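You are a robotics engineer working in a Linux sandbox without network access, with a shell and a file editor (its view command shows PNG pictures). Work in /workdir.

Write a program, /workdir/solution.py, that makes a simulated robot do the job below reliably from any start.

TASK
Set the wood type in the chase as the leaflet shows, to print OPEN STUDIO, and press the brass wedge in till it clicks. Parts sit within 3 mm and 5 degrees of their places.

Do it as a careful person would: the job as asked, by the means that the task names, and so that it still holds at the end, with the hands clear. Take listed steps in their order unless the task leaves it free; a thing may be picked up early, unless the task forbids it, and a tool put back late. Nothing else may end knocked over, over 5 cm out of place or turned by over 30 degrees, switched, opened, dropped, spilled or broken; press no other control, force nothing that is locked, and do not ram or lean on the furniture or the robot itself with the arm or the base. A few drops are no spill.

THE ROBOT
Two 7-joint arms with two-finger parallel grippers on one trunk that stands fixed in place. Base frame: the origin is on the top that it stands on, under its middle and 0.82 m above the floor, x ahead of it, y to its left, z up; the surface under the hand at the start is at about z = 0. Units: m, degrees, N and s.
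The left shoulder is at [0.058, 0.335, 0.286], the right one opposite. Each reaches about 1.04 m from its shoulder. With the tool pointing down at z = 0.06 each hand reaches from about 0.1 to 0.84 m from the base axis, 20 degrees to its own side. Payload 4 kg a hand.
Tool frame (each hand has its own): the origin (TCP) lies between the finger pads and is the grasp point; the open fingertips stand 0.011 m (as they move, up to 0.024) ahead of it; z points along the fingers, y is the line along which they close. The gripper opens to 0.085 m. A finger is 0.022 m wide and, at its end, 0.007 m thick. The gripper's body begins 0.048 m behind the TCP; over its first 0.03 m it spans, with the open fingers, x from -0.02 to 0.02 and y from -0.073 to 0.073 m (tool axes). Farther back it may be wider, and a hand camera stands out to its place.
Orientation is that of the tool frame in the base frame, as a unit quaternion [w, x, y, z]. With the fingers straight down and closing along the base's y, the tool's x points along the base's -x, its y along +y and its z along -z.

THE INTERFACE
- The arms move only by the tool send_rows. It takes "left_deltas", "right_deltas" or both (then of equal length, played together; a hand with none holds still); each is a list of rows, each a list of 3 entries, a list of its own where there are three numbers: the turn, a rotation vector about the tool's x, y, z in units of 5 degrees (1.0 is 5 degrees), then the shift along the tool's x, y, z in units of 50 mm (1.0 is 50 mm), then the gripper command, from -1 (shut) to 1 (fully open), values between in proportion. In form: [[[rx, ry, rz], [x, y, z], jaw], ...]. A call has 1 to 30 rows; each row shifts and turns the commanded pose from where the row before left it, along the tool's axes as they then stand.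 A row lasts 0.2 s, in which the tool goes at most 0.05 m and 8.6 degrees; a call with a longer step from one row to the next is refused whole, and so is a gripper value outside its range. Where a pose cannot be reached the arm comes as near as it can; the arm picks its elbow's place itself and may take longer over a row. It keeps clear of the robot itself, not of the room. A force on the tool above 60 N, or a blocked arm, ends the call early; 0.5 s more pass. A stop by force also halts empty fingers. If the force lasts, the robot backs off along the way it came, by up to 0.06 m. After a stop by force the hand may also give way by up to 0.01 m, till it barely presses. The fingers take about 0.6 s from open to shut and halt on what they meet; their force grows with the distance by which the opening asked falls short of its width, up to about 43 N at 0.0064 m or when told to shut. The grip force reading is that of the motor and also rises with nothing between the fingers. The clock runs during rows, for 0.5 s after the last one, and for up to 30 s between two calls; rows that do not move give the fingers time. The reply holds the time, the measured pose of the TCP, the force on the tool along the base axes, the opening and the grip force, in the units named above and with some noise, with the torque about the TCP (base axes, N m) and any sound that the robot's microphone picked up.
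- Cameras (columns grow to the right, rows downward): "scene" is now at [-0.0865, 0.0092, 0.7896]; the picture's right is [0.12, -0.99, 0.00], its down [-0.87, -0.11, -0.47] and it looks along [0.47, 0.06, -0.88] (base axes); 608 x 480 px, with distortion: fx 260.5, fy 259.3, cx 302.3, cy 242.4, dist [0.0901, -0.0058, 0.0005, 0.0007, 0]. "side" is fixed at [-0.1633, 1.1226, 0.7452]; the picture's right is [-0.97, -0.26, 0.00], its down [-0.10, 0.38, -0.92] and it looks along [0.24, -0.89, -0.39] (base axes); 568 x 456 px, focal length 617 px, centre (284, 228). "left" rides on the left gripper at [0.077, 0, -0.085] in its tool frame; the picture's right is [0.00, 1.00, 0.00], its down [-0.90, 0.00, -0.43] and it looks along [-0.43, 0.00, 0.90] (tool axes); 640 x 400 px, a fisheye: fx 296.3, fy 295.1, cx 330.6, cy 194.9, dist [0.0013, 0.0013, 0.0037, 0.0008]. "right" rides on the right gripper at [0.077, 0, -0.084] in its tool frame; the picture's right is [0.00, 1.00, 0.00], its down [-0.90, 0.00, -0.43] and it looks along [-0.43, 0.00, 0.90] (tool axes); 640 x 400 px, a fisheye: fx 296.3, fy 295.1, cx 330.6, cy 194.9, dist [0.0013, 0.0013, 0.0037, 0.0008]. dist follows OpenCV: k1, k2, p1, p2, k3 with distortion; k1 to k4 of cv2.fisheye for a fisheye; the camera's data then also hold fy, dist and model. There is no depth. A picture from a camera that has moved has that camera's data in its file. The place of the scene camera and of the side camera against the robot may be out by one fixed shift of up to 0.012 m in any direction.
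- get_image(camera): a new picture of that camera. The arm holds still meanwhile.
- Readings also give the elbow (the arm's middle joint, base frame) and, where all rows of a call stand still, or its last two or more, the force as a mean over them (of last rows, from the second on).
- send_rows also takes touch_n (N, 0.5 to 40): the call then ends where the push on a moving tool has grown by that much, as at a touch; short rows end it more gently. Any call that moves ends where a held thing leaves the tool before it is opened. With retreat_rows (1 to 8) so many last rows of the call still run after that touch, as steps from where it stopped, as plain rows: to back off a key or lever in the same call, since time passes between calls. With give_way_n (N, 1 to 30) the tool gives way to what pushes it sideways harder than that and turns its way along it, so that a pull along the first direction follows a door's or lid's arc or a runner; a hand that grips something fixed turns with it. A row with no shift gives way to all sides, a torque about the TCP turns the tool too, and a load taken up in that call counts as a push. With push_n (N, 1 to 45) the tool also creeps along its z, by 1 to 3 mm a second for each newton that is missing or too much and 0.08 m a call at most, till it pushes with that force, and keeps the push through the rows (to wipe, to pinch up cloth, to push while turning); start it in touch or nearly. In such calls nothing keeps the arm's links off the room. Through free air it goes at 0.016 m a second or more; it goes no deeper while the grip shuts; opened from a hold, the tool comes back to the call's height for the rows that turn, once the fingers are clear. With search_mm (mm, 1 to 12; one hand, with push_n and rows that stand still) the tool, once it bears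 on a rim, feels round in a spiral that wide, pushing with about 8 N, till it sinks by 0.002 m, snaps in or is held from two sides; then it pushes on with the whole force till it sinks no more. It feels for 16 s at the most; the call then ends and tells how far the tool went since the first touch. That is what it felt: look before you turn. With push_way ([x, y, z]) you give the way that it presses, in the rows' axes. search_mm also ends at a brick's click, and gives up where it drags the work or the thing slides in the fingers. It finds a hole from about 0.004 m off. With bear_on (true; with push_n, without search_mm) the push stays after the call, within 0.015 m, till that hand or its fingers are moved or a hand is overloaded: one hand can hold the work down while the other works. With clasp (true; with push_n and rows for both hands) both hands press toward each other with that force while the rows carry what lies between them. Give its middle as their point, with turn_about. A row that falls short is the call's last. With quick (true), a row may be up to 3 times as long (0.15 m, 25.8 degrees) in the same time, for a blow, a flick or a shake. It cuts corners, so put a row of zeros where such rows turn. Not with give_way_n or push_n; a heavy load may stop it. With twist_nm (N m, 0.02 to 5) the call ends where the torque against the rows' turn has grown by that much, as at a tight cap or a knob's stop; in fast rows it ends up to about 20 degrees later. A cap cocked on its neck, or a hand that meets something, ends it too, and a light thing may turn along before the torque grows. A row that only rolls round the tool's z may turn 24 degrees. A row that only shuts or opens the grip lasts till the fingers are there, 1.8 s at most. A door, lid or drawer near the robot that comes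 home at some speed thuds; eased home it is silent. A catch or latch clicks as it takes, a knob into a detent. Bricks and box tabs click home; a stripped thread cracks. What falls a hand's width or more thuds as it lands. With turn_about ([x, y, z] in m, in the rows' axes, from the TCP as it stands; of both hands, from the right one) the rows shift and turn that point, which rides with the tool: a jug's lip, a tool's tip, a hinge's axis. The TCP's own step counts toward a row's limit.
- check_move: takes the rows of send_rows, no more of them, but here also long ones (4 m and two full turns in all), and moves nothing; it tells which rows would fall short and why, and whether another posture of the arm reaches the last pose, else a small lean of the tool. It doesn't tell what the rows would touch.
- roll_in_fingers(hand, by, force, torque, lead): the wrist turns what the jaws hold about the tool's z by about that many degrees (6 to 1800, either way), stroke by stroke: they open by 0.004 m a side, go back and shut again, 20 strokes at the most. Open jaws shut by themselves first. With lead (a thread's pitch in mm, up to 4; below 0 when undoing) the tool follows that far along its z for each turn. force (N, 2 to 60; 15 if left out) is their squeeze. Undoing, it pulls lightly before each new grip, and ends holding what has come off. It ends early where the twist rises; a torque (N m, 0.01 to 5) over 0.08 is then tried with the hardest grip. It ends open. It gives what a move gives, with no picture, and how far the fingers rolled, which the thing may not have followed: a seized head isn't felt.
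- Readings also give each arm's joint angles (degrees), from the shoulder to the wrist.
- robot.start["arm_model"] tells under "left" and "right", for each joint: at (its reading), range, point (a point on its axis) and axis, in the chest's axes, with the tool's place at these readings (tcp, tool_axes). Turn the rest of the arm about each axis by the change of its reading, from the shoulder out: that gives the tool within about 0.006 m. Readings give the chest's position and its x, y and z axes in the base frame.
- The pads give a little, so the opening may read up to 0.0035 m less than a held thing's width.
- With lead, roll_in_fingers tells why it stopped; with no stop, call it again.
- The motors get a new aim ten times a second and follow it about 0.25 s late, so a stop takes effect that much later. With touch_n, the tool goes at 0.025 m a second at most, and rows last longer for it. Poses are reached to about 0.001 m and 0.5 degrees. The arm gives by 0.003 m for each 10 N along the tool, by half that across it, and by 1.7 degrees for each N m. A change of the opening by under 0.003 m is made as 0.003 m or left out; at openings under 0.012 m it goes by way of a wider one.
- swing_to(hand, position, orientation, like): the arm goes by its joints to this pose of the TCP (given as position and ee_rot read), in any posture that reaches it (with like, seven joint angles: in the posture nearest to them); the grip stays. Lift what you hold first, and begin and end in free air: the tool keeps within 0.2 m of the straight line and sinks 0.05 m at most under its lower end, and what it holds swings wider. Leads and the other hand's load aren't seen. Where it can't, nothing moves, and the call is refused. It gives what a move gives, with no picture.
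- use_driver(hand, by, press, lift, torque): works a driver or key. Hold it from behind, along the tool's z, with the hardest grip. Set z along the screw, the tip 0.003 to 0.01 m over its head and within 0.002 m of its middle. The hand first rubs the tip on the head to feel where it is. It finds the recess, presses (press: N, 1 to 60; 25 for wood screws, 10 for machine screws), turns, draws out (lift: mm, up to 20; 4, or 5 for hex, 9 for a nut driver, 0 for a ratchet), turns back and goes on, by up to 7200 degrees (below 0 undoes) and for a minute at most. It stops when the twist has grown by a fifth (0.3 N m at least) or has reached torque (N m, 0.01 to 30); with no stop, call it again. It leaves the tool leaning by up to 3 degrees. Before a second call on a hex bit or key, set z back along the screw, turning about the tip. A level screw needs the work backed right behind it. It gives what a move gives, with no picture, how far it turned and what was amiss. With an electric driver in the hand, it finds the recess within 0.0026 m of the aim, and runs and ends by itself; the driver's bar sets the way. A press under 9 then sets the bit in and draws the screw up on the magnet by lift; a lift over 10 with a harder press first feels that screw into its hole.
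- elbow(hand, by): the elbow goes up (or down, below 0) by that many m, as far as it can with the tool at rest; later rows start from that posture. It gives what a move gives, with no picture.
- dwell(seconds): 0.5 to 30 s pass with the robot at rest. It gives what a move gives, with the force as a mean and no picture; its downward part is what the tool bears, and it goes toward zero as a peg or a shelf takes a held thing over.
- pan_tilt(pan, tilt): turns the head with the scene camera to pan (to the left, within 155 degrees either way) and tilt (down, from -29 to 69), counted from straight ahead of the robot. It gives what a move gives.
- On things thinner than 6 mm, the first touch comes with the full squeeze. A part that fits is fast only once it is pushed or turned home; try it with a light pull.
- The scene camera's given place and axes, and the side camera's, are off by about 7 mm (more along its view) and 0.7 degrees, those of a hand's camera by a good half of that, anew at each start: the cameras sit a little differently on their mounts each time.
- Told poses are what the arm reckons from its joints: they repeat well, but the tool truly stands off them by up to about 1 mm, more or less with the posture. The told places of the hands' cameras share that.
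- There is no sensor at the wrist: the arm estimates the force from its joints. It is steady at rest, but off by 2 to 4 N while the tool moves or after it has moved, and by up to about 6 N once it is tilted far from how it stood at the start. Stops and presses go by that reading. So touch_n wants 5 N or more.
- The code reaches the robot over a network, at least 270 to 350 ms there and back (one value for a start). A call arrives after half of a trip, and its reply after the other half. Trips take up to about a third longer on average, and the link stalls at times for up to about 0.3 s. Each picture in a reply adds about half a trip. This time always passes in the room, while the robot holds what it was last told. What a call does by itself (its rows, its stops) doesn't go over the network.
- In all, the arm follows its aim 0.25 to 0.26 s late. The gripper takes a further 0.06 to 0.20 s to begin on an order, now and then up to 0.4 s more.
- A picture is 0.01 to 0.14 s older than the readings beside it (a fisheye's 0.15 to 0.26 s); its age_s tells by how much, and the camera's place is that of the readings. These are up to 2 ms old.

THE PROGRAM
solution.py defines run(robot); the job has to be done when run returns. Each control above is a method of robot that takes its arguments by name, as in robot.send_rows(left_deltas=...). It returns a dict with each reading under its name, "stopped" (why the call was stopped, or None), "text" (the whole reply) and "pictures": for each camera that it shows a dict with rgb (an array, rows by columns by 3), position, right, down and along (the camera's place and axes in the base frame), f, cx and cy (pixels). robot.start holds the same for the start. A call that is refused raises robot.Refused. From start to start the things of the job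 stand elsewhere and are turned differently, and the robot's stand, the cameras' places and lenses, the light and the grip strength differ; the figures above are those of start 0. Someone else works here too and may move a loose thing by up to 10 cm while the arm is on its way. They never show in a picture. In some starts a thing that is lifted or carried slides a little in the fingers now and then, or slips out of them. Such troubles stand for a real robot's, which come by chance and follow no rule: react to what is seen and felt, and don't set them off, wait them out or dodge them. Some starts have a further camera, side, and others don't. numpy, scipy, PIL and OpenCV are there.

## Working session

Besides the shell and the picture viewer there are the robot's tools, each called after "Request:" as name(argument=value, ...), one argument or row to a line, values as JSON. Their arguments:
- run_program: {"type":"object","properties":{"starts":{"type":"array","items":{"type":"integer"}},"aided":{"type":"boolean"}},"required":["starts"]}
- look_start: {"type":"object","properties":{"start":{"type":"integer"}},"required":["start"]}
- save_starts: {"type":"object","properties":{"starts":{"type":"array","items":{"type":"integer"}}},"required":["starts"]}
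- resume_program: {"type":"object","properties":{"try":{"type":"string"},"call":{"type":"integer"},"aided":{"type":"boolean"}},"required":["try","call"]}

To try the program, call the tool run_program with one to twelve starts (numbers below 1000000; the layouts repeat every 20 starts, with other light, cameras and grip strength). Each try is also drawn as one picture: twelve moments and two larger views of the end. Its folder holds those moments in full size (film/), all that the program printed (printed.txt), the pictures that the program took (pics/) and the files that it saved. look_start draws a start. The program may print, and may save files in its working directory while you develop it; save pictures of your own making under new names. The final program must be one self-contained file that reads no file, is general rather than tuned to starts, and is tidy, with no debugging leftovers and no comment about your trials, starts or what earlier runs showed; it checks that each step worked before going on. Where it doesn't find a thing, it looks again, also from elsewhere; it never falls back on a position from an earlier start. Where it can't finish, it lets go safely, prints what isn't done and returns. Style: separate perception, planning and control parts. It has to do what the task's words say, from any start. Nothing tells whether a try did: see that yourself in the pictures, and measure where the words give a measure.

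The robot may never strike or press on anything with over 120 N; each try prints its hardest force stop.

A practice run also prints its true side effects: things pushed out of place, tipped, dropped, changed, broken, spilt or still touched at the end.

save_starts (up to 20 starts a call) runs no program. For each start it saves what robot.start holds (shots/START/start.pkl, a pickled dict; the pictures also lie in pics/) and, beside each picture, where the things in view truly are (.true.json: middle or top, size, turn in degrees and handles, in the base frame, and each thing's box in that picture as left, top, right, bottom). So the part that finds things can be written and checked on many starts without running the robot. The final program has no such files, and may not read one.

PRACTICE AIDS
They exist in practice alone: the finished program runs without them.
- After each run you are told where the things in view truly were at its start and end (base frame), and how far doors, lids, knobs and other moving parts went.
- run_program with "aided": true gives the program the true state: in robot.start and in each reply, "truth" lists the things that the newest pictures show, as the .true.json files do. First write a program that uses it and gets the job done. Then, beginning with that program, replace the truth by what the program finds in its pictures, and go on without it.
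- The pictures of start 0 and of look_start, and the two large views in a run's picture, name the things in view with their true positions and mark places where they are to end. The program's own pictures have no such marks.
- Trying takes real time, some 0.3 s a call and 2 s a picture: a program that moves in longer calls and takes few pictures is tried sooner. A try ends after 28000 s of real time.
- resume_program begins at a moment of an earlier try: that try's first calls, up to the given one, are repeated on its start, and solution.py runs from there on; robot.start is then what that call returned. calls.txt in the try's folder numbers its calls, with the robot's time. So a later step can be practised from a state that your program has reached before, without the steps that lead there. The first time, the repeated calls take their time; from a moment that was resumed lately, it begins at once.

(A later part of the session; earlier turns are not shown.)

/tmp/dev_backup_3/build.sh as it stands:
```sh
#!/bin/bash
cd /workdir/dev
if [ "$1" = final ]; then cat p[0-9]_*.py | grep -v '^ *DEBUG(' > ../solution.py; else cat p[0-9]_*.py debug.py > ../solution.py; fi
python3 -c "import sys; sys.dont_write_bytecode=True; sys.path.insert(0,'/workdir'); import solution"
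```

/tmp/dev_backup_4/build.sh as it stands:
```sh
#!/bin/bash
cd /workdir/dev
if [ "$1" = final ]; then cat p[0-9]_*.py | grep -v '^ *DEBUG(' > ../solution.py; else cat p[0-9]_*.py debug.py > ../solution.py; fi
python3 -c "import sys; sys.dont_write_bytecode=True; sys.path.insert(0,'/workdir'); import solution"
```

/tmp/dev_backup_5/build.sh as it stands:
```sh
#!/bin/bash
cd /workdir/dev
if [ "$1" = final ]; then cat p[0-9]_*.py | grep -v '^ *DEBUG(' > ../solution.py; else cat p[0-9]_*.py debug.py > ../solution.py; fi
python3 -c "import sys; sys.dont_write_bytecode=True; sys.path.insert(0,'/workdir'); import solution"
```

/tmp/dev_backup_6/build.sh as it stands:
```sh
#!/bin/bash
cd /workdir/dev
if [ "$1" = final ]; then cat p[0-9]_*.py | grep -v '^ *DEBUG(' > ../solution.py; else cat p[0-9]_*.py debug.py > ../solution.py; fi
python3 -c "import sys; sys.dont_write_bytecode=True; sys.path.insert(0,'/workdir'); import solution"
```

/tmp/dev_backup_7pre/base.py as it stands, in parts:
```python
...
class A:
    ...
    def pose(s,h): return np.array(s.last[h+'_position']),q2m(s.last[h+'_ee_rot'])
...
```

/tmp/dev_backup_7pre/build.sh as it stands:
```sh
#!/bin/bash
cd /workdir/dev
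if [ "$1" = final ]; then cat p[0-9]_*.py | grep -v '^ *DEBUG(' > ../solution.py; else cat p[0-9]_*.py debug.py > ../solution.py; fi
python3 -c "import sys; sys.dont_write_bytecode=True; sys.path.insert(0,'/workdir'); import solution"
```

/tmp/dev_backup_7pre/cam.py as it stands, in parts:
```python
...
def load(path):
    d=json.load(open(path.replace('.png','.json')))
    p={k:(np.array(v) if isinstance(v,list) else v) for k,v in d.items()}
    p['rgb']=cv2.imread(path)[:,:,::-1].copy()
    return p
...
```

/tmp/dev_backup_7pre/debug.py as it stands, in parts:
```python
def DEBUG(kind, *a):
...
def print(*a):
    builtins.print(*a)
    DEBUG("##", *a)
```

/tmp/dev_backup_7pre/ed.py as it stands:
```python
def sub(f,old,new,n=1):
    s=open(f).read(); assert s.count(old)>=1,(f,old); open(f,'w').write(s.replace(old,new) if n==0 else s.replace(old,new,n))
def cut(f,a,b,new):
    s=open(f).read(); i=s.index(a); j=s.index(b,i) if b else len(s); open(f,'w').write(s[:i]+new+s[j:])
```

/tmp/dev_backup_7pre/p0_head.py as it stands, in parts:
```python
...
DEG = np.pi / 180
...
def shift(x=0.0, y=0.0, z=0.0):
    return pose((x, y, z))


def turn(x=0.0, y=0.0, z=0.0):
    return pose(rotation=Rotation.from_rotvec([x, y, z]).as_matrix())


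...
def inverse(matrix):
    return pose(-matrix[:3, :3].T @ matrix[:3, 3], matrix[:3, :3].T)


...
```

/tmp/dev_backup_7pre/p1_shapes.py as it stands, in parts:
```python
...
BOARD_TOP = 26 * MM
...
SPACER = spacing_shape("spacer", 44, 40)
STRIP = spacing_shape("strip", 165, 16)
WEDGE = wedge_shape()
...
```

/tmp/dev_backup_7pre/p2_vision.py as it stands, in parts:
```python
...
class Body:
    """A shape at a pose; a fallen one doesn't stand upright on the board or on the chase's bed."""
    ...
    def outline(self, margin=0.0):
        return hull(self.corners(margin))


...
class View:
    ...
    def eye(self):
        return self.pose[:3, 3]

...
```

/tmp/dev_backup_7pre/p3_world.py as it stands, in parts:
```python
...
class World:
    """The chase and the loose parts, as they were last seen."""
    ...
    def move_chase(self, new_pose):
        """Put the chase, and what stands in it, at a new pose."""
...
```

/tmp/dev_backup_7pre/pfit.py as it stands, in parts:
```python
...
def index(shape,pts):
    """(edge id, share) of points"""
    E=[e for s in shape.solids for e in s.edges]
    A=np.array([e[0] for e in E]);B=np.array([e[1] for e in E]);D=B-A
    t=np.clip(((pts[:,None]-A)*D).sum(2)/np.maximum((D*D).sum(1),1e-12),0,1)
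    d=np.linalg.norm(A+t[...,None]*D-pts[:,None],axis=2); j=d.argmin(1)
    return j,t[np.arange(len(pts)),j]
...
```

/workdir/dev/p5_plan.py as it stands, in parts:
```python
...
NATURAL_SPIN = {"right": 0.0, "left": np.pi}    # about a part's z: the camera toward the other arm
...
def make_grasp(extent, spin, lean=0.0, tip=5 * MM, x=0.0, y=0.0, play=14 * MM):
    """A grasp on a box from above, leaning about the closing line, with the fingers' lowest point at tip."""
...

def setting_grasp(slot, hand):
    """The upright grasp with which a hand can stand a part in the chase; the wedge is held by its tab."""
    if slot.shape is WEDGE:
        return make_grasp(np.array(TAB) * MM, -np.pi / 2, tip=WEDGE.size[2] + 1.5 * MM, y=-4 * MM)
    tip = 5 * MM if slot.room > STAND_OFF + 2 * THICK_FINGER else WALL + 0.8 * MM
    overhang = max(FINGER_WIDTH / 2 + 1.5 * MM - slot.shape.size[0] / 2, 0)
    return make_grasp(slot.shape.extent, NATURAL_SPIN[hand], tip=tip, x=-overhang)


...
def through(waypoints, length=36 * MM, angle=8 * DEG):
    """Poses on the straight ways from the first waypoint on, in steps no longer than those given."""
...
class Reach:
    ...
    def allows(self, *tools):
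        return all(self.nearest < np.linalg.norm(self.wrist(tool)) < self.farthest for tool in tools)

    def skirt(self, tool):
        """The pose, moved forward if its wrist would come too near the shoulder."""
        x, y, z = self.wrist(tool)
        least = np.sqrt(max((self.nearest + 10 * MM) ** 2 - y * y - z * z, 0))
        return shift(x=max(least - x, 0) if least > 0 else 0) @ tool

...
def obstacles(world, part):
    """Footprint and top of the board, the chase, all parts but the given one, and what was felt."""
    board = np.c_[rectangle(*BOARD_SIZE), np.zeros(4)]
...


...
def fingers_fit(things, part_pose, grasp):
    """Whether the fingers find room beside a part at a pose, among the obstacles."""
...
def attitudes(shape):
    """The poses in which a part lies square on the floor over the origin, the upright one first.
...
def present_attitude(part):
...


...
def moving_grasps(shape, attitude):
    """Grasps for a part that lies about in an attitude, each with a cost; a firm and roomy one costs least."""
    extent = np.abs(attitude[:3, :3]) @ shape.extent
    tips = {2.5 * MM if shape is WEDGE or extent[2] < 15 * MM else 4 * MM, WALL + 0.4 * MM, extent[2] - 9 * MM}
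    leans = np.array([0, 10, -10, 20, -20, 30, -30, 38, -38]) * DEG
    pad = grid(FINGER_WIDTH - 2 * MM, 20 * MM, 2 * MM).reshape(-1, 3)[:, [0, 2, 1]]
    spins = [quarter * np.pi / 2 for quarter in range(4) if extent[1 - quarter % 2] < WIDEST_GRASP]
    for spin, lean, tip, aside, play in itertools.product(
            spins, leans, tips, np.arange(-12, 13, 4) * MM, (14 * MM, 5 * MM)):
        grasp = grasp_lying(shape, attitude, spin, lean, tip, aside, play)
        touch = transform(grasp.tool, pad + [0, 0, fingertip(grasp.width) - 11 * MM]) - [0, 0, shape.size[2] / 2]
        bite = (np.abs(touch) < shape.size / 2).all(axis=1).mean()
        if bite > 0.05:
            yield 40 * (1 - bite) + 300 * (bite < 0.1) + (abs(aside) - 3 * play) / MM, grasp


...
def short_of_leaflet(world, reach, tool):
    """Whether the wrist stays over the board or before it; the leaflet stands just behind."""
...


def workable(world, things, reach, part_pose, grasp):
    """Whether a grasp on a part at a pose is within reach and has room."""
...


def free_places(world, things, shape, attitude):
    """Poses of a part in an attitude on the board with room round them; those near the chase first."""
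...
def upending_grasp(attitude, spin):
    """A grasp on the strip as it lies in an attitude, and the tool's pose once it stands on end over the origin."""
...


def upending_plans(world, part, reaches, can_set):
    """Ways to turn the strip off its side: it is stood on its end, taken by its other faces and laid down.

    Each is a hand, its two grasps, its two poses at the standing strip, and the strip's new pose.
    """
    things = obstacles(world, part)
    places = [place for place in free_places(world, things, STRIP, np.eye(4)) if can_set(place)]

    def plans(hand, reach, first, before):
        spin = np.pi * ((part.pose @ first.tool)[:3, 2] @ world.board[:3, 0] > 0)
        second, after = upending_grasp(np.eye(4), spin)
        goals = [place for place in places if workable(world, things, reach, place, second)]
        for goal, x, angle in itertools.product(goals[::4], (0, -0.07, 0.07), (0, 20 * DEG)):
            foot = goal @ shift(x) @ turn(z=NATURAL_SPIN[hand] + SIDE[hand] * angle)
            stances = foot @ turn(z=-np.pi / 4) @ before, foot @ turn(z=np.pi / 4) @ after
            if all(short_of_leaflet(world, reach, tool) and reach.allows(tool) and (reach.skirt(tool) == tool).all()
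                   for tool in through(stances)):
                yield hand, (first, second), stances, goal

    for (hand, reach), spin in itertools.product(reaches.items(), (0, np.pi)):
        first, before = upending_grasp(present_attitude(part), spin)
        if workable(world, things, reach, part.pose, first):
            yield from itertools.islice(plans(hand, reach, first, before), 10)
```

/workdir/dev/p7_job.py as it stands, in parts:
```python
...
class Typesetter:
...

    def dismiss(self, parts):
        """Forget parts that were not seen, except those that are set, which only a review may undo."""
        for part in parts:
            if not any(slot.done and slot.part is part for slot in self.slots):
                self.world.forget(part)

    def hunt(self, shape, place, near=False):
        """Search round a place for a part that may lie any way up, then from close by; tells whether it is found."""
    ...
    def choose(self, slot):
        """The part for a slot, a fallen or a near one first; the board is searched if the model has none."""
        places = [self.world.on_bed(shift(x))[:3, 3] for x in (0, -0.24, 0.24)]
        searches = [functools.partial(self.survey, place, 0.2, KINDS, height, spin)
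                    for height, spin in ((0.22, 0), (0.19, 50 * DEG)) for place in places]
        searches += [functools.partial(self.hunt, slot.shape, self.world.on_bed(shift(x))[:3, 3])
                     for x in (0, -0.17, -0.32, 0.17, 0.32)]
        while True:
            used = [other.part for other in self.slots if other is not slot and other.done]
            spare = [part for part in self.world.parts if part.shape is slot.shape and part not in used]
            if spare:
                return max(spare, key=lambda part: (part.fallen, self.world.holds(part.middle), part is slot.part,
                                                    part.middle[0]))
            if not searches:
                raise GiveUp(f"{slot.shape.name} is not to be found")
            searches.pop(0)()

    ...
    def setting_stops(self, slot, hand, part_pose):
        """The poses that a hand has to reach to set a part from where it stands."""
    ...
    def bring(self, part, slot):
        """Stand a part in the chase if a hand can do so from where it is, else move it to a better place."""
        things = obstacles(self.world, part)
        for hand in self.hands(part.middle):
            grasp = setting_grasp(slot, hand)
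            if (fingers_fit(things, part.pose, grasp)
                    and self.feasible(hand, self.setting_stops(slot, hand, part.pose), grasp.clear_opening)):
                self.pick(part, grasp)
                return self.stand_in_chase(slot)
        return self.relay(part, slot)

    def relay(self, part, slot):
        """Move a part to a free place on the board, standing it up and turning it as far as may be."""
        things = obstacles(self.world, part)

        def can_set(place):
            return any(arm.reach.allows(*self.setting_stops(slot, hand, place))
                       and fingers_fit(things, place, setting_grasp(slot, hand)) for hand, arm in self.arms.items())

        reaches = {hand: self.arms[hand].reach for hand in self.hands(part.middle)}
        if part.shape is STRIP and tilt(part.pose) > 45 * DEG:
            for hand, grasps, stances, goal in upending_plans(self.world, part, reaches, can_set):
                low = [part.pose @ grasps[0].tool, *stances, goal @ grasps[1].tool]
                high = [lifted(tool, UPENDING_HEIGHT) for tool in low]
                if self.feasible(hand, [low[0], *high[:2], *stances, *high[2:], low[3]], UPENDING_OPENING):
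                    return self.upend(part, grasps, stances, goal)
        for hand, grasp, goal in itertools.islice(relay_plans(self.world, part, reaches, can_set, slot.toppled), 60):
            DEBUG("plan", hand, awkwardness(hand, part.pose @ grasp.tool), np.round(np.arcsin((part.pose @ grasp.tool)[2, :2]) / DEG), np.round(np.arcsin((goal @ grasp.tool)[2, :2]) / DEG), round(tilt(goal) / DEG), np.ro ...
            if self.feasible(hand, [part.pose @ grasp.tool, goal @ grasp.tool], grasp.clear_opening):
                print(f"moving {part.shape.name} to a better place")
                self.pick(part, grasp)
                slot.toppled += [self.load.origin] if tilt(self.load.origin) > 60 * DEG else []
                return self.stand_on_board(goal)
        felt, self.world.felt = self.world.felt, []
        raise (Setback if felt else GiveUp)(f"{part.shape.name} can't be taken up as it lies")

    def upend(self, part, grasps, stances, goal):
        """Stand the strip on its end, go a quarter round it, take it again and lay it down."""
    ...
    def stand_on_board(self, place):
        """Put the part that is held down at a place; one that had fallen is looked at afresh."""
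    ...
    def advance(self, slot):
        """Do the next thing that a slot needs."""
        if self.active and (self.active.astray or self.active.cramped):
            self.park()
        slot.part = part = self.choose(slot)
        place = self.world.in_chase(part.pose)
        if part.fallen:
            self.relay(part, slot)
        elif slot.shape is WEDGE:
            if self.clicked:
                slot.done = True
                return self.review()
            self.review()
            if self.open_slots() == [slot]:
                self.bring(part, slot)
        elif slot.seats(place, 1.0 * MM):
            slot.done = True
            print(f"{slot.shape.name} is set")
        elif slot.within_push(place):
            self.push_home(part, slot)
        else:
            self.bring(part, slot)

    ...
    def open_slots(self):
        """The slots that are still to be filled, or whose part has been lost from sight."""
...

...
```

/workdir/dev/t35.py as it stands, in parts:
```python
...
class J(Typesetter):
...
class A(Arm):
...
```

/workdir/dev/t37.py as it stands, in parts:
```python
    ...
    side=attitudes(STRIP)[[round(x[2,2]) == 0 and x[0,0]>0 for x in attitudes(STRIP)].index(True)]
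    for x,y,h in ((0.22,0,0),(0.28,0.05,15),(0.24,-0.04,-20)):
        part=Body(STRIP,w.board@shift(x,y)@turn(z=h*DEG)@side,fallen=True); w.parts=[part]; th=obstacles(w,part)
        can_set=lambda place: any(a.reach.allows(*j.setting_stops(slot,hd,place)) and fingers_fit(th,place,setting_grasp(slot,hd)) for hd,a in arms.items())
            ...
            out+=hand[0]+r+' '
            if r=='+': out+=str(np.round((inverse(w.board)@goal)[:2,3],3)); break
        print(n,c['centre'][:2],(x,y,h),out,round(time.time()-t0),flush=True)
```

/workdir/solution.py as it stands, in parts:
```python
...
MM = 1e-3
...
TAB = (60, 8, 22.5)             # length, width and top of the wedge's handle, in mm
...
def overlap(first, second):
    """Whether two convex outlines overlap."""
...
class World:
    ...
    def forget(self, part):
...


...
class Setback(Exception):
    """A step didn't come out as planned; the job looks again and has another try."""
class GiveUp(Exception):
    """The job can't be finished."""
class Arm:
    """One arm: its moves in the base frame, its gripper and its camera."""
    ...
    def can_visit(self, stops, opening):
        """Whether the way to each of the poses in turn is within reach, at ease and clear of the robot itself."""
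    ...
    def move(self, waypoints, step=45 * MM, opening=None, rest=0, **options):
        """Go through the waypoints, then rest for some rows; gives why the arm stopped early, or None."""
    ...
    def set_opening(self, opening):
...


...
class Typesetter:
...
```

```bash
cd /workdir/dev; cat > t38.py <<'EOF'
from t35 import *
st=pickle.load(open('/workdir/shots/12/start.pkl','rb'))
w=World(); w.move_chase(shift(0.2995,0.0875,BOARD_TOP)@turn(z=-87.1*DEG)); w.board=w.chase.pose; j=J(w)
arms={h:A(st,h) for h in ('right','left')}; slot=j.slots[5]
side=attitudes(STRIP)[[round(x[2,2]) == 0 and x[0,0]>0 for x in attitudes(STRIP)].index(True)]
part=Body(STRIP,shift(.332,-.171,BOARD_TOP)@turn(z=-87.5*DEG)@side,fallen=True); w.parts=[part,Body(WEDGE,shift(.243,-.175,BOARD_TOP)@turn(z=-87*DEG))]; th=obstacles(w,part)
can_set=lambda place: any(a.reach.allows(*j.setting_stops(slot,hd,place)) and fingers_fit(th,place,setting_grasp(slot,hd)) for hd,a in arms.items())
print([np.round((inverse(w.board)@p)[:2,3],3).tolist() for p in free_places(w,th,STRIP,np.eye(4)) if can_set(p) and (inverse(w.board)@p)[0,3]>0])
for hand,a in arms.items():
  for spin in (0,np.pi):
    g,b=upending_grasp(present_attitude(part),spin); t=part.pose@g.tool
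    print(hand,spin,a.reach.allows(t),short_of_leaflet(w,a.reach,t),fingers_fit(th,part.pose,g))
print(len(list(upending_plans(w,part,{k:a.reach for k,a in arms.items()},can_set))))
EOF
./build.sh; python3 -B t38.py
```

```text
[[0.22, 0.0], [0.22, -0.019], [0.22, 0.019], [0.22, 0.038], [0.22, 0.056], [0.22, 0.075], [0.235, 0.0], [0.235, -0.019], [0.235, 0.019], [0.235, 0.038], [0.235, 0.056], [0.235, 0.075], [0.25, 0.0], [0.25, -0.019], [0.25, 0.019], [0.25, 0.038], [0.25, 0.056], [0.25, 0.075], [0.265, 0.0], [0.265, -0.019], [0.265, 0.019], [0.265, 0.038], [0.265, 0.056], [0.265, 0.075], [0.28, 0.0], [0.28, -0.019], [0.28, 0.019], [0.28, 0.038], [0.28, 0.056], [0.295, 0.0], [0.28, 0.075], [0.295, -0.019], [0.295, 0.019], [0.295, 0.038], [0.295, 0.056], [0.295, 0.075]]
right 0 True True True
right 3.141592653589793 True True True
left 0 False True True
left 3.141592653589793 True True True
6
```

```bash
cd /workdir/dev; python3 -B - <<'EOF'
from ed import *
f='p5_plan.py'
cut(f,'''    places = [place for place in free_places(world, things, STRIP, np.eye(4)) if can_set(place)]''','''    for (hand, reach), spin in itertools.product(reaches.items(), (0, np.pi)):''','''    places = [place for place in free_places(world, things, STRIP, np.eye(4)) if can_set(place)]
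    feet = list(free_places(world, things, SPACER, np.eye(4)))      # room enough for the standing strip

    def plans(hand, reach, first, before):
        spin = np.pi * ((part.pose @ first.tool)[:3, 2] @ world.board[:3, 0] > 0)
        second, after = upending_grasp(np.eye(4), spin)
        goals = [place for place in places if workable(world, things, reach, place, second)]
        for foot, angle in itertools.product(feet[::5] if goals else [], np.array([0, 20, -20]) * DEG):
            middle = foot @ turn(z=NATURAL_SPIN[hand] + angle)
            stances = middle @ turn(z=-np.pi / 4) @ before, middle @ turn(z=np.pi / 4) @ after
            if all(short_of_leaflet(world, reach, tool) and reach.allows(tool) and (reach.skirt(tool) == tool).all()
                   for tool in through(stances)):
                yield hand, (first, second), stances, min(goals, key=lambda goal: np.linalg.norm(goal - foot))

''')
sub('t37.py',"w.parts=[part];","w.parts=[part,Body(WEDGE,w.board@shift(0.26,-0.065 if y>=0 else 0.03))];")
sub('t37.py',"(0.24,-0.04,-20)","(0.24,-0.04,-10),(-0.24,0,5)")
sub('t37.py',"str(np.round((inverse(w.board)@goal)[:2,3],3))","str(np.round((inverse(w.board)@goal)[:2,3],3))+str(np.round((inverse(w.board)@stances[0])[:2,3],3))")
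EOF
./build.sh; python3 -B t37.py 0 3 8 > /tmp/a.txt & python3 -B t37.py 9 12 17 > /tmp/b.txt; wait; cat /tmp/a.txt /tmp/b.txt
```

```text
0 [0.29, -0.013] (0.22, 0, 0) r0 r0 r0 r0 r+ [ 0.22 -0.  ][0.14 0.01] 2
0 [0.29, -0.013] (0.28, 0.05, 15) r+ [ 0.22 -0.  ][0.14 0.01] 1
0 [0.29, -0.013] (0.24, -0.04, -10) r+ [ 0.22 -0.07][ 0.15 -0.06] 1
0 [0.29, -0.013] (-0.24, 0, 5) r0 r0 r0 r0 l1 l1 l1 l1 l1 l1 l1 l1 l1 l1 l+ [-0.22  0.  ][-0.14 -0.02] 26
3 [0.298, -0.072] (0.22, 0, 0) r0 r0 r0 r0 r0 r0 r0 r0 r0 r0 r+ [0.22 0.02][-0.18  0.03] 5
3 [0.298, -0.072] (0.28, 0.05, 15) r+ [0.22 0.02][-0.18  0.03] 1
3 [0.298, -0.072] (0.24, -0.04, -10) r0 r0 r0 r0 r0 r0 r0 r0 r0 r0 r+ [ 0.22 -0.02][-0.18  0.01] 4
3 [0.298, -0.072] (-0.24, 0, 5) r0 r0 r0 r0 r0 r0 r0 r0 r0 r0 l0 l0 l0 l0 l0 l0 l0 l0 l0 l0  32
8 [0.255, 0.131] (0.22, 0, 0) r+ [0.22 0.  ][0.13 0.01] 1
8 [0.255, 0.131] (0.28, 0.05, 15) r+ [0.22 0.  ][0.13 0.01] 1
8 [0.255, 0.131] (0.24, -0.04, -10) r+ [ 0.22 -0.02][0.13 0.01] 1
8 [0.255, 0.131] (-0.24, 0, 5) r0 r0 r0 r0 r0 r0 r0 r0 r0 r0 l+ [-0.22  0.  ][ 0.15 -0.02] 7
9 [0.252, 0.097] (0.22, 0, 0) r+ [0.22 0.04][0.14 0.05] 1
9 [0.252, 0.097] (0.28, 0.05, 15) r+ [0.22 0.04][0.14 0.05] 1
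9 [0.252, 0.097] (0.24, -0.04, -10) r+ [ 0.22 -0.02][ 0.15 -0.01] 1
9 [0.252, 0.097] (-0.24, 0, 5) r0 r0 r0 r0 r0 r0 r0 r0  4
12 [0.3, 0.088] (0.22, 0, 0) r0 r0 r0 r0 r0 r0 r0 r0 r0 r0 r7 r7 r+ [0.22 0.  ][0.17 0.01] 9
12 [0.3, 0.088] (0.28, 0.05, 15) r1 r1 r1 r1 r1 r1 r1 r1 r1 r1 l4 l+ [-0.22 -0.07][-0.15 -0.09] 9
12 [0.3, 0.088] (0.24, -0.04, -10) r+ [ 0.22 -0.04][ 0.16 -0.02] 1
12 [0.3, 0.088] (-0.24, 0, 5) r0 r0 r0 r0 r0 r0 r0 r0 r0 r0 l1 l1 l1 l1 l1 l1 l1 l1 l4 l+ [-0.22 -0.07][-0.15 -0.09] 10
17 [0.31, -0.013] (0.22, 0, 0) r0 r0 r0 r0 r0 r0 r0 r+ [ 0.22 -0.02][ 0.15 -0.01] 4
17 [0.31, -0.013] (0.28, 0.05, 15) r+ [ 0.22 -0.02][ 0.15 -0.01] 1
17 [0.31, -0.013] (0.24, -0.04, -10) r0 r0 r0 r0 r0 r0 r0 r0 r0 r+ [ 0.22 -0.06][ 0.15 -0.04] 5
17 [0.31, -0.013] (-0.24, 0, 5) r0 r0 r0 r0 r0 r0 r0 l0 l0 l0 l0 l0 l0 l0 l0 l0 l0 l+ [-0.22  0.  ][-0.14 -0.02] 30
```

```bash
cd /workdir/dev; cat > e10.py <<'EOF'


# ---- development harness: the strip alone, let go rolled so that it may land on its side
_job, _rng, _left = [None], [None], [3]
_init, _travel = Typesetter.__init__, Arm.travel
def init(self, robot):
    _init(self, robot); _job[0] = self
    self.slots = [slot for slot in self.slots if slot.shape is STRIP]
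    self.TRIES = 40
    _rng[0] = np.random.default_rng(int(robot.start["pictures"]["scene"]["rgb"].astype(int).sum()))
def travel(self, goal, opening=None):
    job, rng = _job[0], _rng[0]
    if job.load and not job.load.part.fallen and _left[0]:
        _left[0] -= 1
        for roll in (-50, 50, -40, 40, 0):
            at = shift(z=0.015) @ self.aim @ turn(z=rng.uniform(-15, 15) * DEG) @ turn(x=roll * DEG)
            if self.can_visit([at], 0): break
        home = self.aim
        _travel(self, at)
        self.move([], opening=job.load.grasp.width + 0.02, rest=3)
        self.set_opening(0.0)
        _travel(self, home)
        DEBUG("## INJECT", job.load.part.shape.name, roll)
        raise Setback("injected drop")
    return _travel(self, goal, opening)
Typesetter.__init__, Arm.travel = init, travel
EOF
cat p[0-9]_*.py debug.py e10.py > ../solution.py
```

```text
(no output)
```

Request:
run_program(
  starts=[52,3,9],
  aided=true,
)

```text
start 52: the program ran to its end; ended at 389 s after 196 calls; force stops 0; side effects: none; picture: runs/034_start52/film.png
truly, at the start (base frame, m): type chase middle [0.3, 0.088, 0.034], turned -87.0 degrees; letter o block middle [0.289, 0.308, 0.038], turned -87.0 degrees; letter p block middle [0.354, 0.441, 0.038], turned -87.0 degrees; letter e block middle [0.22, 0.239, 0.038], turned -87.0 degrees; letter n block middle [0.285, 0.373, 0.038], turned -87.0 degrees; letter s block middle [0.21, 0.434, 0.038], turned -87.0 degrees; letter t block middle [0.364, 0.247, 0.038], turned -87.0 degrees; letter u block middle [0.357, 0.377, 0.038], turned -87.0 degrees; letter d block middle [0.213, 0.369, 0.038], turned -87.0 degrees; letter i block middle [0.292, 0.243, 0.038], turned -87.0 degrees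; letter o block middle [0.217, 0.304, 0.038], turned -87.0 degrees; end spacer middle [0.379, -0.083, 0.036], turned -87.0 degrees; spacing strip middle [0.308, -0.172, 0.036], turned -87.0 degrees; locking wedge middle [0.243, -0.175, 0.037], turned -87.0 degrees; type setting leaflet middle [0.53, -0.08, 0.143], turned -93.0 degrees; type board middle [0.3, 0.088, 0.013], turned -87.0 degrees
truly, at the end (base frame, m): type chase middle [0.3, 0.088, 0.034], turned -87.0 degrees; letter o block middle [0.289, 0.308, 0.038], turned -87.0 degrees; letter p block middle [0.354, 0.441, 0.038], turned -87.0 degrees; letter e block middle [0.22, 0.239, 0.038], turned -87.0 degrees; letter n block middle [0.285, 0.373, 0.038], turned -87.0 degrees; letter s block middle [0.21, 0.434, 0.038], turned -87.0 degrees; letter t block middle [0.364, 0.247, 0.038], turned -87.0 degrees; letter u block middle [0.357, 0.377, 0.038], turned -87.0 degrees; letter d block middle [0.213, 0.369, 0.038], turned -87.0 degrees; letter i block middle [0.292, 0.243, 0.038], turned -87.0 degrees; letter o block middle [0.217, 0.304, 0.038], turned -87.0 degrees; end spacer middle [0.379, -0.083, 0.036], turned -87.0 degrees; spacing strip middle [0.311, 0.089, 0.04], turned -87.0 degrees; locking wedge middle [0.243, -0.175, 0.037], turned -87.0 degrees; paint tube middle [0.238, 0.592, 0.011], turned 91.0 degrees; tube cap middle [0.238, 0.521, 0.021], turned 91.0 degrees
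truly, parts that move: hair dryer power switch turns from 0 (shut) to 50 (open) degrees: -0 at the start, -0 to -0 on the way, -0 at the end
another try: the right arm stopped on its way: it fell short
another try: the right arm stopped on its way: it fell short
another try: injected drop
strip has slipped out of the fingers
strip lies tilted by 90 degrees
moving strip to a better place
strip lies tilted by 90 degrees
turning strip off its side
strip is set
OPEN STUDIO is set and the wedge has clicked home

start 3: the program ran to its end; ended at 217 s after 113 calls; force stops 0; side effects: none; picture: runs/034_start3/film.png
truly, at the start (base frame, m): type chase middle [0.298, -0.072, 0.034], turned -87.0 degrees; letter o block middle [0.288, 0.148, 0.038], turned -87.0 degrees; letter p block middle [0.354, 0.281, 0.038], turned -87.0 degrees; letter e block middle [0.219, 0.08, 0.038], turned -87.0 degrees; letter n block middle [0.285, 0.213, 0.038], turned -87.0 degrees; letter s block middle [0.211, 0.275, 0.038], turned -87.0 degrees; letter t block middle [0.363, 0.086, 0.038], turned -87.0 degrees; letter u block middle [0.357, 0.216, 0.038], turned -87.0 degrees; letter d block middle [0.213, 0.21, 0.038], turned -87.0 degrees; letter i block middle [0.291, 0.083, 0.038], turned -87.0 degrees; letter o block middle [0.216, 0.145, 0.038], turned -87.0 degrees; end spacer middle [0.376, -0.243, 0.036], turned -87.0 degrees; spacing strip middle [0.304, -0.332, 0.036], turned -87.0 degrees; locking wedge middle [0.239, -0.334, 0.037], turned -87.0 degrees; type setting leaflet middle [0.542, -0.21, 0.143], turned -85.0 degrees; filbert brush middle [0.648, 0.203, 0.144], turned 126.0 degrees
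truly, at the end (base frame, m): type chase middle [0.298, -0.072, 0.034], turned -87.0 degrees; letter o block middle [0.288, 0.148, 0.038], turned -87.0 degrees; letter p block middle [0.354, 0.281, 0.038], turned -87.0 degrees; letter e block middle [0.219, 0.08, 0.038], turned -87.0 degrees; letter n block middle [0.285, 0.213, 0.038], turned -87.0 degrees; letter s block middle [0.211, 0.275, 0.038], turned -87.0 degrees; letter t block middle [0.363, 0.086, 0.038], turned -87.0 degrees; letter u block middle [0.357, 0.216, 0.038], turned -87.0 degrees; letter d block middle [0.213, 0.21, 0.038], turned -87.0 degrees; letter i block middle [0.291, 0.083, 0.038], turned -87.0 degrees; letter o block middle [0.216, 0.145, 0.038], turned -87.0 degrees; end spacer middle [0.376, -0.243, 0.036], turned -87.0 degrees; spacing strip middle [0.265, -0.278, 0.034], turned -85.0 degrees; locking wedge middle [0.239, -0.334, 0.037], turned -87.0 degrees; sponge middle [0.273, -0.525, 0.018]; paint tube middle [0.238, 0.442, 0.011], turned 91.0 degrees
another try: the fingers met something beside strip
moving strip to a better place
another try: injected drop
strip has slipped out of the fingers
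strip lies tilted by 90 degrees
not done, because strip can't be taken up as it lies; still to be set: strip

start 9: the program ran to its end; ended at 213 s after 107 calls; force stops 0; side effects: none; picture: runs/034_start9/film.png
truly, at the start (base frame, m): type chase middle [0.252, 0.097, 0.034], turned -92.0 degrees; letter o block middle [0.259, 0.317, 0.038], turned -92.0 degrees; letter p block middle [0.336, 0.444, 0.038], turned -92.0 degrees; letter e block middle [0.185, 0.254, 0.038], turned -92.0 degrees; letter n block middle [0.261, 0.382, 0.038], turned -92.0 degrees; letter s block middle [0.192, 0.449, 0.038], turned -92.0 degrees; letter t block middle [0.329, 0.249, 0.038], turned -92.0 degrees; letter u block middle [0.333, 0.379, 0.038], turned -92.0 degrees; letter d block middle [0.189, 0.384, 0.038], turned -92.0 degrees; letter i block middle [0.257, 0.252, 0.038], turned -92.0 degrees; letter o block middle [0.187, 0.319, 0.038], turned -92.0 degrees; end spacer middle [0.316, -0.08, 0.036], turned -92.0 degrees; spacing strip middle [0.238, -0.163, 0.036], turned -92.0 degrees; locking wedge middle [0.173, -0.161, 0.037], turned -92.0 degrees; type setting leaflet middle [0.489, -0.073, 0.143], turned -95.0 degrees; filbert brush middle [0.598, 0.353, 0.144], turned 126.0 degrees
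truly, at the end (base frame, m): type chase middle [0.252, 0.097, 0.034], turned -92.0 degrees; letter o block middle [0.259, 0.317, 0.038], turned -92.0 degrees; letter p block middle [0.336, 0.444, 0.038], turned -92.0 degrees; letter e block middle [0.185, 0.254, 0.038], turned -92.0 degrees; letter n block middle [0.261, 0.382, 0.038], turned -92.0 degrees; letter s block middle [0.192, 0.449, 0.038], turned -92.0 degrees; letter t block middle [0.329, 0.249, 0.038], turned -92.0 degrees; letter u block middle [0.333, 0.379, 0.038], turned -92.0 degrees; letter d block middle [0.189, 0.384, 0.038], turned -92.0 degrees; letter i block middle [0.257, 0.252, 0.038], turned -92.0 degrees; letter o block middle [0.187, 0.319, 0.038], turned -92.0 degrees; end spacer middle [0.316, -0.08, 0.036], turned -92.0 degrees; spacing strip middle [0.2, -0.165, 0.034], turned -88.0 degrees; locking wedge middle [0.173, -0.161, 0.037], turned -92.0 degrees; paint tube middle [0.188, 0.592, 0.011], turned 91.0 degrees; paint tube middle [0.236, 0.592, 0.011], turned 91.0 degrees
truly, parts that move: hair dryer power switch turns from 0 (shut) to 50 (open) degrees: -0 at the start, -0 to -0 on the way, -0 at the end
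another try: injected drop
strip has slipped out of the fingers
strip lies tilted by 90 degrees
not done, because strip can't be taken up as it lies; still to be set: strip
```

```bash
cd /workdir/runs; grep -H "not done" 0[2-3]*/printed.txt | cut -c1-150 | sed 's/; still.*//' ; grep -c INJECT 0[2-3]*/debug.txt | grep -v ":0" | tr '\n' ' '; echo; n=$(grep -n "turning strip off" 034_start52/debug.txt | head -1 | cut -d: -f1); sed -n "$((n-3)),$((n+40))p" 034_start52/debug.txt | cut -c1-185 | grep -v "^refit\|^hit.* r0.00"
```

```text
021_start33/printed.txt:not done, because I can't be taken up as it lies
023_start33/printed.txt:not done, because the chase can't be measured with the hand's camera
024_start33/printed.txt:not done, because I can't be taken up as it lies
025_start33/printed.txt:not done, because I can't be taken up as it lies
026_start33/printed.txt:not done, because I would not go into its place
027_start33/printed.txt:not done, because the chase can't be measured with the hand's camera
028_start33/printed.txt:not done, because the chase can't be measured with the hand's camera
030_start42/printed.txt:not done, because spacer would not go into its place
030_start43/printed.txt:not done, because strip can't be taken up as it lies
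030_start48/printed.txt:not done, because S would not go into its place
031_start41/printed.txt:not done, because E would not go into its place
032_start52/printed.txt:not done, because strip can't be taken up as it lies
034_start3/printed.txt:not done, because strip can't be taken up as it lies
034_start9/printed.txt:not done, because strip can't be taken up as it lies
020_start101/debug.txt:5 020_start29/debug.txt:3 030_start42/debug.txt:2 030_start43/debug.txt:4 030_start45/debug.txt:5 030_start47/debug.txt:5 030_start48/debug.txt:4 030_start49/debug.txt:5 031_start41/debug.txt:1 031_start42/debug.txt:5 031_start44/debug.txt:5 031_start48/debug.txt:5 034_start3/debug.txt:1 034_start52/debug.txt:1 034_start9/debug.txt:1 
relief [(90, 0), (90, 0), (90, 0), (90, 0)]
## strip lies tilted by 90 degrees
check right every row is in reach
## turning strip off its side
move 247.7 r [310.2, -36.2, 149.9] e[0.0, 0.1, 0.1] F[0.5, 2.2, 0.5] w85.1 elbow 0.060  {'hardest press of base, trunk or arm so far': '45 N'} J[18, 29, -44, 110, 26, 51, 95] E[0.25, -0
move 252.0 r [309.1, -87.1, 127.3] e[0.4, 0.1, 0.3] F[-0.3, 0.8, 1.2] w64.4   {'hardest press of base, trunk or arm so far': '45 N'} J[39, 66, -51, 83, 47, 113, 170] E[0.36, -0.1, 0.46]
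move 253.5 r [308.4, -87.3, 101.4] e[-0.3, -0.1, -0.5] F[1.1, 0.3, 2.4] w33.3   {'hardest press of base, trunk or arm so far': '45 N'} J[39, 68, -50, 83, 48, 111, 169] E[0.37, -0.09, 0.
move 256.4 r [308.8, -87.2, 54.3] e[0.1, 0.0, 0.4] F[1.0, 1.4, 1.9] w33.3 {'touch_n': 7}  {'hardest press of base, trunk or arm so far': '45 N'} J[40, 73, -48, 82, 51, 108, 168] E[0.37,
move 257.8 r [308.8, -87.1, 54.6] e[0.1, 0.1, 0.7] F[0.9, 1.3, 2.0] w18.9   {'hardest press of base, trunk or arm so far': '45 N'} J[40, 73, -48, 82, 51, 108, 168] E[0.37, -0.08, 0.41]
move 259.7 r [308.2, -86.6, 128.3] e[-0.5, 0.6, 1.3] F[-0.9, 0.4, 1.5] w18.9   {'hardest press of base, trunk or arm so far': '45 N'} J[39, 66, -51, 83, 47, 113, 170] E[0.36, -0.1, 0.46
move 261.4 r [308.3, -86.6, 181.1] e[-0.4, 0.6, 1.1] F[-1.2, 1.9, 2.4] w18.9   {'hardest press of base, trunk or arm so far': '45 N'} J[38, 61, -53, 82, 44, 118, 172] E[0.35, -0.11, 0.5
move 266.1 r [312.8, -53.6, 180.4] e[-0.3, 0.2, 0.4] F[-0.3, 0.0, 1.6] w18.9   {'hardest press of base, trunk or arm so far': '45 N'} J[49, 45, -20, 81, 25, 96, 58] E[0.26, -0.11, 0.59]
move 268.3 r [312.8, -53.4, 180.3] e[-0.3, 0.4, 0.3] F[-1.1, 0.8, 1.2] w18.9 elbow -0.044  {'hardest press of base, trunk or arm so far': '45 N'} J[36, 53, -49, 80, 38, 105, 43] E[0.33,
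move 271.0 r [314.9, -38.2, 180.7] e[-0.2, 0.7, 0.7] F[0.9, 1.5, 1.1] w18.9   {'hardest press of base, trunk or arm so far': '45 N'} J[37, 48, -34, 77, 24, 98, -6] E[0.31, -0.15, 0.57]
move 275.3 r [314.5, -38.7, 138.8] e[-0.6, 0.2, 10.4] F[1.8, 1.7, 2.6] w18.9 {'touch_n': 7} stopped in row 17 (right hand): the force on the tool changed by as much as was asked; the co
move 276.6 r [314.6, -38.7, 138.8] e[0.1, 0.0, -0.5] F[1.8, 1.9, 2.8] w18.9   {'hardest press of base, trunk or arm so far': '45 N'} J[38, 51, -32, 79, 25, 93, -7] E[0.32, -0.14, 0.55]
move 278.0 r [314.6, -38.8, 138.8] e[0.0, -0.1, -0.3] F[1.3, 2.0, 1.5] w55.6   {'hardest press of base, trunk or arm so far': '45 N'} J[38, 51, -32, 79, 25, 93, -7] E[0.32, -0.14, 0.55]
move 281.6 r [289.6, -51.5, 134.5] e[-0.9, -1.1, 0.3] F[-1.1, 0.7, 0.7] w55.6   {'hardest press of base, trunk or arm so far': '45 N'} J[45, 37, -48, 121, 64, 72, 23] E[0.24, -0.16, 0.6
move 283.2 r [289.7, -51.6, 134.4] e[-0.3, -0.6, 0.1] F[-0.9, 1.1, 0.4] w16.1   {'hardest press of base, trunk or arm so far': '45 N'} J[45, 37, -48, 121, 64, 72, 23] E[0.24, -0.16, 0.6
move 284.9 r [290.6, -51.3, 180.7] e[0.6, -0.3, 0.7] F[-1.3, 0.4, 0.8] w16.1   {'hardest press of base, trunk or arm so far': '45 N'} J[42, 31, -51, 118, 58, 74, 31] E[0.22, -0.19, 0.65
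move 288.3 r [304.0, -78.2, 180.0] e[1.1, -0.1, -0.0] F[-1.0, 2.2, 1.3] w16.1   {'hardest press of base, trunk or arm so far': '45 N'} J[26, 54, -66, 91, 46, 104, 130] E[0.37, -0.19, 0.
move 290.1 r [304.1, -78.7, 179.8] e[1.2, -0.6, -0.2] F[-0.7, 0.8, 1.8] w16.1 elbow 0.050  {'hardest press of base, trunk or arm so far': '45 N'} J[33, 46, -49, 92, 38, 96, 139] E[0.32,
move 292.4 r [310.1, -91.5, 179.3] e[0.7, 0.2, -0.7] F[-0.5, 1.1, 2.3] w16.1   {'hardest press of base, trunk or arm so far': '45 N'} J[38, 60, -52, 83, 44, 117, 173] E[0.35, -0.11, 0.5
move 294.4 r [309.8, -91.9, 102.7] e[0.4, -0.2, 0.7] F[0.6, 2.0, 0.7] w16.1   {'hardest press of base, trunk or arm so far': '45 N'} J[39, 68, -49, 84, 48, 110, 170] E[0.37, -0.09, 0.45
move 297.4 r [309.5, -91.9, 54.5] e[0.1, -0.2, 1.0] F[-0.4, 1.1, 4.2] w16.1 {'touch_n': 7}  {'hardest press of base, trunk or arm so far': '45 N'} J[40, 72, -47, 83, 50, 107, 169] E[0.3
move 298.8 r [309.5, -91.9, 53.3] e[0.1, -0.2, -0.2] F[0.0, 2.0, 1.6] w29.7   {'hardest press of base, trunk or arm so far': '45 N'} J[40, 72, -47, 83, 50, 107, 169] E[0.37, -0.08, 0.42
move 300.9 r [309.4, -91.9, 98.0] e[0.0, -0.2, 0.5] F[0.6, 0.9, 1.5] w29.7   {'hardest press of base, trunk or arm so far': '45 N'} J[39, 68, -49, 84, 48, 110, 170] E[0.37, -0.09, 0.45]
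uneasy right
move 304.9 r [312.8, -286.7, 166.3] e[0.5, -1.1, -0.0] F[-0.5, -0.1, -0.6] w85.1   {'hardest press of base, trunk or arm so far': '45 N'} J[12, 16, -47, 140, 56, 58, 98] E[0.17, -0.31, 
move 307.0 r [312.7, -285.8, 165.9] e[0.4, -0.2, -0.4] F[0.1, -1.0, 0.4] w85.1 elbow -0.036  {'hardest press of base, trunk or arm so far': '45 N'} J[-4, 29, -74, 140, 60, 73, 87] E[0.2
move 311.5 r [300.3, -550.0, 249.4] e[0.3, 0.0, -0.6] F[0.8, 0.5, 0.4] w85.1   {'hardest press of base, trunk or arm so far': '45 N'} J[-102, 39, -96, 109, 40, 79, 86] E[-0.01, -0.58, 0
check left every row is in reach
move 314.4 l [228.0, 414.9, 188.2] e[0.2, -0.4, 0.4] F[0.0, -0.8, -0.4] w85.1   {'hardest press of base, trunk or arm so far': '45 N'} J[-98, 44, -116, 136, 42, 72, 69] E[0.0, 0.61, 0.5
move 316.3 l [228.3, 414.9, 187.7] e[0.5, -0.4, -0.1] F[-0.2, -1.3, -0.1] w85.1 elbow -0.064  {'hardest press of base, trunk or arm so far': '45 N'} J[-88, 56, -122, 136, 45, 84, 54] E[
move 317.7 l [241.7, 312.7, 181.4] e[0.3, -0.2, -0.1] F[0.4, 1.6, 0.1] w85.1   {'hardest press of base, trunk or arm so far': '45 N'} J[-66, 44, -115, 138, 42, 71, 46] E[0.17, 0.6, 0.59
move 319.5 l [241.7, 312.3, 181.3] e[0.3, -0.6, -0.2] F[-0.7, 0.0, -0.1] w85.1 elbow -0.066  {'hardest press of base, trunk or arm so far': '45 N'} J[-56, 56, -121, 138, 45, 83, 31] E[0
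move 323.6 l [310.9, -198.9, 148.2] e[1.1, 0.1, -1.8] F[0.6, -0.7, -1.1] w85.1   {'hardest press of base, trunk or arm so far': '45 N'} J[37, 68, -79, 66, 65, 90, 69] E[0.38, 0.11, 0.45
check left every row is in reach
move 326.8 l [301.5, -128.0, 149.1] e[1.4, 0.2, -0.9] F[-1.0, -1.4, -0.6] w85.1   {'hardest press of base, trunk or arm so far': '45 N'} J[27, 60, -77, 84, 59, 82, 29] E[0.39, 0.17, 0.5
check left every row is in reach
move 329.8 l [301.3, -127.9, 148.8] e[0.5, 0.2, -0.8] F[-0.6, -0.6, 0.2] w85.1 elbow -0.064  {'hardest press of base, trunk or arm so far': '45 N'} J[27, 71, -92, 84, 71, 94, 23] E[0.42
move 333.3 l [321.6, -128.4, 149.2] e[0.3, -0.2, -0.8] F[-0.9, -0.1, -0.1] w85.1   {'hardest press of base, trunk or arm so far': '45 N'} J[26, 64, -81, 81, 63, 86, -59] E[0.4, 0.17, 0.
check left every row is in reach
move 336.4 l [312.5, -199.3, 150.5] e[0.9, -0.3, 0.5] F[-0.2, -0.9, -0.1] w85.1   {'hardest press of base, trunk or arm so far': '45 N'} J[37, 64, -73, 67, 60, 86, -89] E[0.36, 0.11, 0.
```

```bash
cd /workdir/runs; n=$(grep -n "hardest press" 034_start52/debug.txt | head -1 | cut -d: -f1); sed -n "$((n-7)),$((n+3))p" 034_start52/debug.txt | cut -c1-260; grep -l "hardest press" 0[23]*/debug.txt; n=$(grep -n "met something beside" 034_start3/debug.txt | head -1 | cut -d: -f1); sed -n "$((n-7)),$((n+1))p" 034_start3/debug.txt | cut -c1-200
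```

```text
hit strip [307.2 -157.3 25.5] yaw 92.85 tilt 0.0 s0.79 ncc0.52 r0.79
move 112.4 r [307.4, -171.9, 80.9] e[-0.5, -0.2, 0.1] F[0.7, -0.3, 0.0] w30.4    J[-5, 33, -52, 131, 47, 37, 11] E[0.28, -0.36, 0.64]
move 114.5 r [307.4, -172.2, 54.9] e[-0.5, -0.5, 0.1] F[1.4, 1.8, -0.3] w30.1 {'touch_n': 7}   J[-1, 36, -46, 133, 53, 32, 6] E[0.3, -0.34, 0.63]
move 115.8 r [307.4, -172.1, 55.2] e[-0.5, -0.4, 0.4] F[1.3, 1.6, 0.2] w16.1    J[-1, 36, -46, 133, 53, 32, 6] E[0.3, -0.34, 0.63]
move 117.5 r [308.0, -171.5, 105.4] e[0.1, 0.2, 0.4] F[0.1, 0.0, 0.6] w16.1    J[-10, 30, -57, 129, 41, 40, 17] E[0.26, -0.37, 0.65]
uneasy right
check right every row is in reach
move 121.2 r [312.8, -169.6, 127.0] e[4.9, 2.1, 7.0] F[2.2, 3.8, -0.4] w16.1   {'the right forearm leant on something, up to 45 N': '', 'hardest press of base, trunk or arm so far': '45 N'} J[-17, 62, -57, 95, 15, 83, 36] E[0.41, -0.45, 0.49]
move 122.7 r [312.6, -169.7, 127.0] e[4.7, 2.0, 7.0] F[2.2, 3.8, -0.4] w16.1   {'the right forearm leant on something, up to 43 N': '', 'hardest press of base, trunk or arm so far': '45 N'} J[-17, 62, -57, 95, 15, 83, 36] E[0.41, -0.45, 0.49]
## another try: the right arm stopped on its way: it fell short
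move 123.7 r [312.6, -169.7, 127.0] e[0.0, 0.0, 0.0] F[2.1, 3.8, -0.6] w16.1   {'the right forearm leant on something, up to 42 N': '', 'hardest press of base, trunk or arm so far': '45 N'} J[-17, 62, -57, 95, 15, 83, 36] E[0.41, -0.45, 0.49]
020_start29/debug.txt
034_start52/debug.txt
check right every row is in reach
move 109.5 r [306.7, -285.8, 220.3] e[-0.0, -0.0, 0.2] F[-1.0, -2.0, 0.4] w85.2 elbow 0.052   J[-67, 24, -98, 124, 27, 62, 46] E[0.11, -0.49, 0.67]
move 111.5 r [303.8, -333.3, 104.9] e[-0.3, -0.2, -0.1] F[0.1, -0.9, 0.6] w64.4    J[-52, 31, -70, 138, 48, 41, 38] E[0.18, -0.5, 0.65]
hit strip [304.1 -331.1 25.6] yaw -87.74 tilt 0.1 s0.93 ncc0.00 r1.01
hit strip [304.1 -331.1 25.7] yaw 92.26 tilt 0.1 s0.92 ncc0.95 r0.92
move 113.7 r [303.8, -331.6, 81.1] e[-0.3, -0.5, 0.2] F[-0.9, -0.3, 0.5] w30.4    J[-46, 34, -62, 140, 55, 37, 32] E[0.21, -0.5, 0.64]
move 115.9 r [304.9, -331.3, 62.4] e[0.8, -0.2, 7.5] F[0.6, -1.2, 2.5] w30.4 {'touch_n': 7} stopped in row 6 (right hand): the force on the tool changed by as much as was asked; the commanded pose now
## another try: the fingers met something beside strip
move 117.7 r [303.9, -330.5, 126.7] e[-1.0, 0.8, -0.3] F[-1.0, -1.1, -0.3] w30.0    J[-57, 29, -76, 136, 42, 45, 44] E[0.16, -0.5, 0.66]
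```

```bash
cd /workdir/dev; python3 -B - <<'EOF'
from ed import *
f='p5_plan.py'
sub(f,'''def setting_grasp(slot, hand):
    """The upright grasp with which a hand can stand a part in the chase; the wedge is held by its tab."""
    if slot.shape is WEDGE:
        return make_grasp(np.array(TAB) * MM, -np.pi / 2, tip=WEDGE.size[2] + 1.5 * MM, y=-4 * MM)
''','''def tab_grasp():
    """The grasp on the ends of the wedge's handle."""
    return make_grasp(np.array(TAB) * MM, -np.pi / 2, tip=WEDGE.size[2] + 1.5 * MM, y=-4 * MM)


def setting_grasp(slot, hand):
    """The upright grasp with which a hand can stand a part in the chase."""
    if slot.shape is WEDGE:
        return tab_grasp()
''')
sub(f,'''    for spin, lean, tip, aside, play in itertools.product(
            spins, leans, tips, np.arange(-12, 13, 4) * MM, (14 * MM, 5 * MM)):
''','''    asides = np.arange(-3, 4) * (20 if shape is STRIP else 4) * MM
    if shape is WEDGE and attitude[2, 2] > 0.7:
        yield 30, tab_grasp()
    for spin, lean, tip, aside, play in itertools.product(spins, leans, tips, asides, (14 * MM, 5 * MM)):
''')
f='p7_job.py'
sub(f,'''        return self.relay(part, slot)

    def relay(self, part, slot):
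        """Move a part to a free place on the board, standing it up and turning it as far as may be."""
''','''        return self.rearrange(part, slot)

    def rearrange(self, part, slot):
        """Move a part to a better place or, if it is hemmed in, a neighbour that is still to be set."""
        if self.relay(part, slot):
            return
        felt, self.world.felt = self.world.felt, []
        for other, wanted in itertools.product([] if felt else self.world.parts, self.open_slots()):
            if (other is not part and other.shape is wanted.shape and not self.is_set(other)
                    and overlap(other.outline(), part.outline(25 * MM)) and self.relay(other, wanted)):
                if part.fallen:     # it may have leant on its neighbour
                    self.world.forget(part)
                    self.hunt(part.shape, part.middle, near=True)
                return
        raise (Setback if felt else GiveUp)(f"{part.shape.name} can't be taken up as it lies")

    def relay(self, part, slot):
        """Move a part to a free place on the board, righting it as far as may be; tells whether there was a way."""
''')
sub(f,'''                    return self.upend(part, grasps, stances, goal)
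''','''                    self.upend(part, grasps, stances, goal)
                    return True
''')
sub(f,'''                return self.stand_on_board(goal)
        felt, self.world.felt = self.world.felt, []
        raise (Setback if felt else GiveUp)(f"{part.shape.name} can't be taken up as it lies")
''','''                self.stand_on_board(goal)
                return True
        return False
''')
sub(f,'''        if part.fallen:
            self.relay(part, slot)''','''        if part.fallen:
            self.rearrange(part, slot)''')
sub(f,'''    def dismiss(self, parts):''','''    def is_set(self, part):
        return any(slot.done and slot.part is part for slot in self.slots)

    def dismiss(self, parts):''')
sub(f,'''            if not any(slot.done and slot.part is part for slot in self.slots):
                self.world.forget(part)''','''            if not self.is_set(part):
                self.world.forget(part)''')
sub(f,'''            used = [other.part for other in self.slots if other is not slot and other.done]
            spare = [part for part in self.world.parts if part.shape is slot.shape and part not in used]
''','''            spare = [part for part in self.world.parts if part.shape is slot.shape and not self.is_set(part)]
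''')
sub('e10.py','''    self.slots = [slot for slot in self.slots if slot.shape is STRIP]
''','''    self.slots = [slot for slot in self.slots if slot.shape in (STRIP, WEDGE)]
    advance = self.advance
    def adv(slot):
        if slot.shape is WEDGE: raise GiveUp("harness ends here")
        advance(slot)
    self.advance = adv
''')
sub('e10.py','(-50, 50, -40, 40, 0)','(-40, -30, 0) if self.hand == "right" else (40, 30, 0)')
EOF
grep -n "def near\|def outline" -A4 p2_vision.py | head; cat p[0-9]_*.py debug.py e10.py > ../solution.py; grep INJECT ../runs/034*/debug.txt
```

```text
19:    def outline(self, margin=0.0):
20-        return hull(self.corners(margin))
21-
22-
23-def cast(origin, rays, bodies):
../runs/034_start3/debug.txt:## INJECT strip 50
../runs/034_start52/debug.txt:## INJECT strip -50
../runs/034_start9/debug.txt:## INJECT strip 50
```

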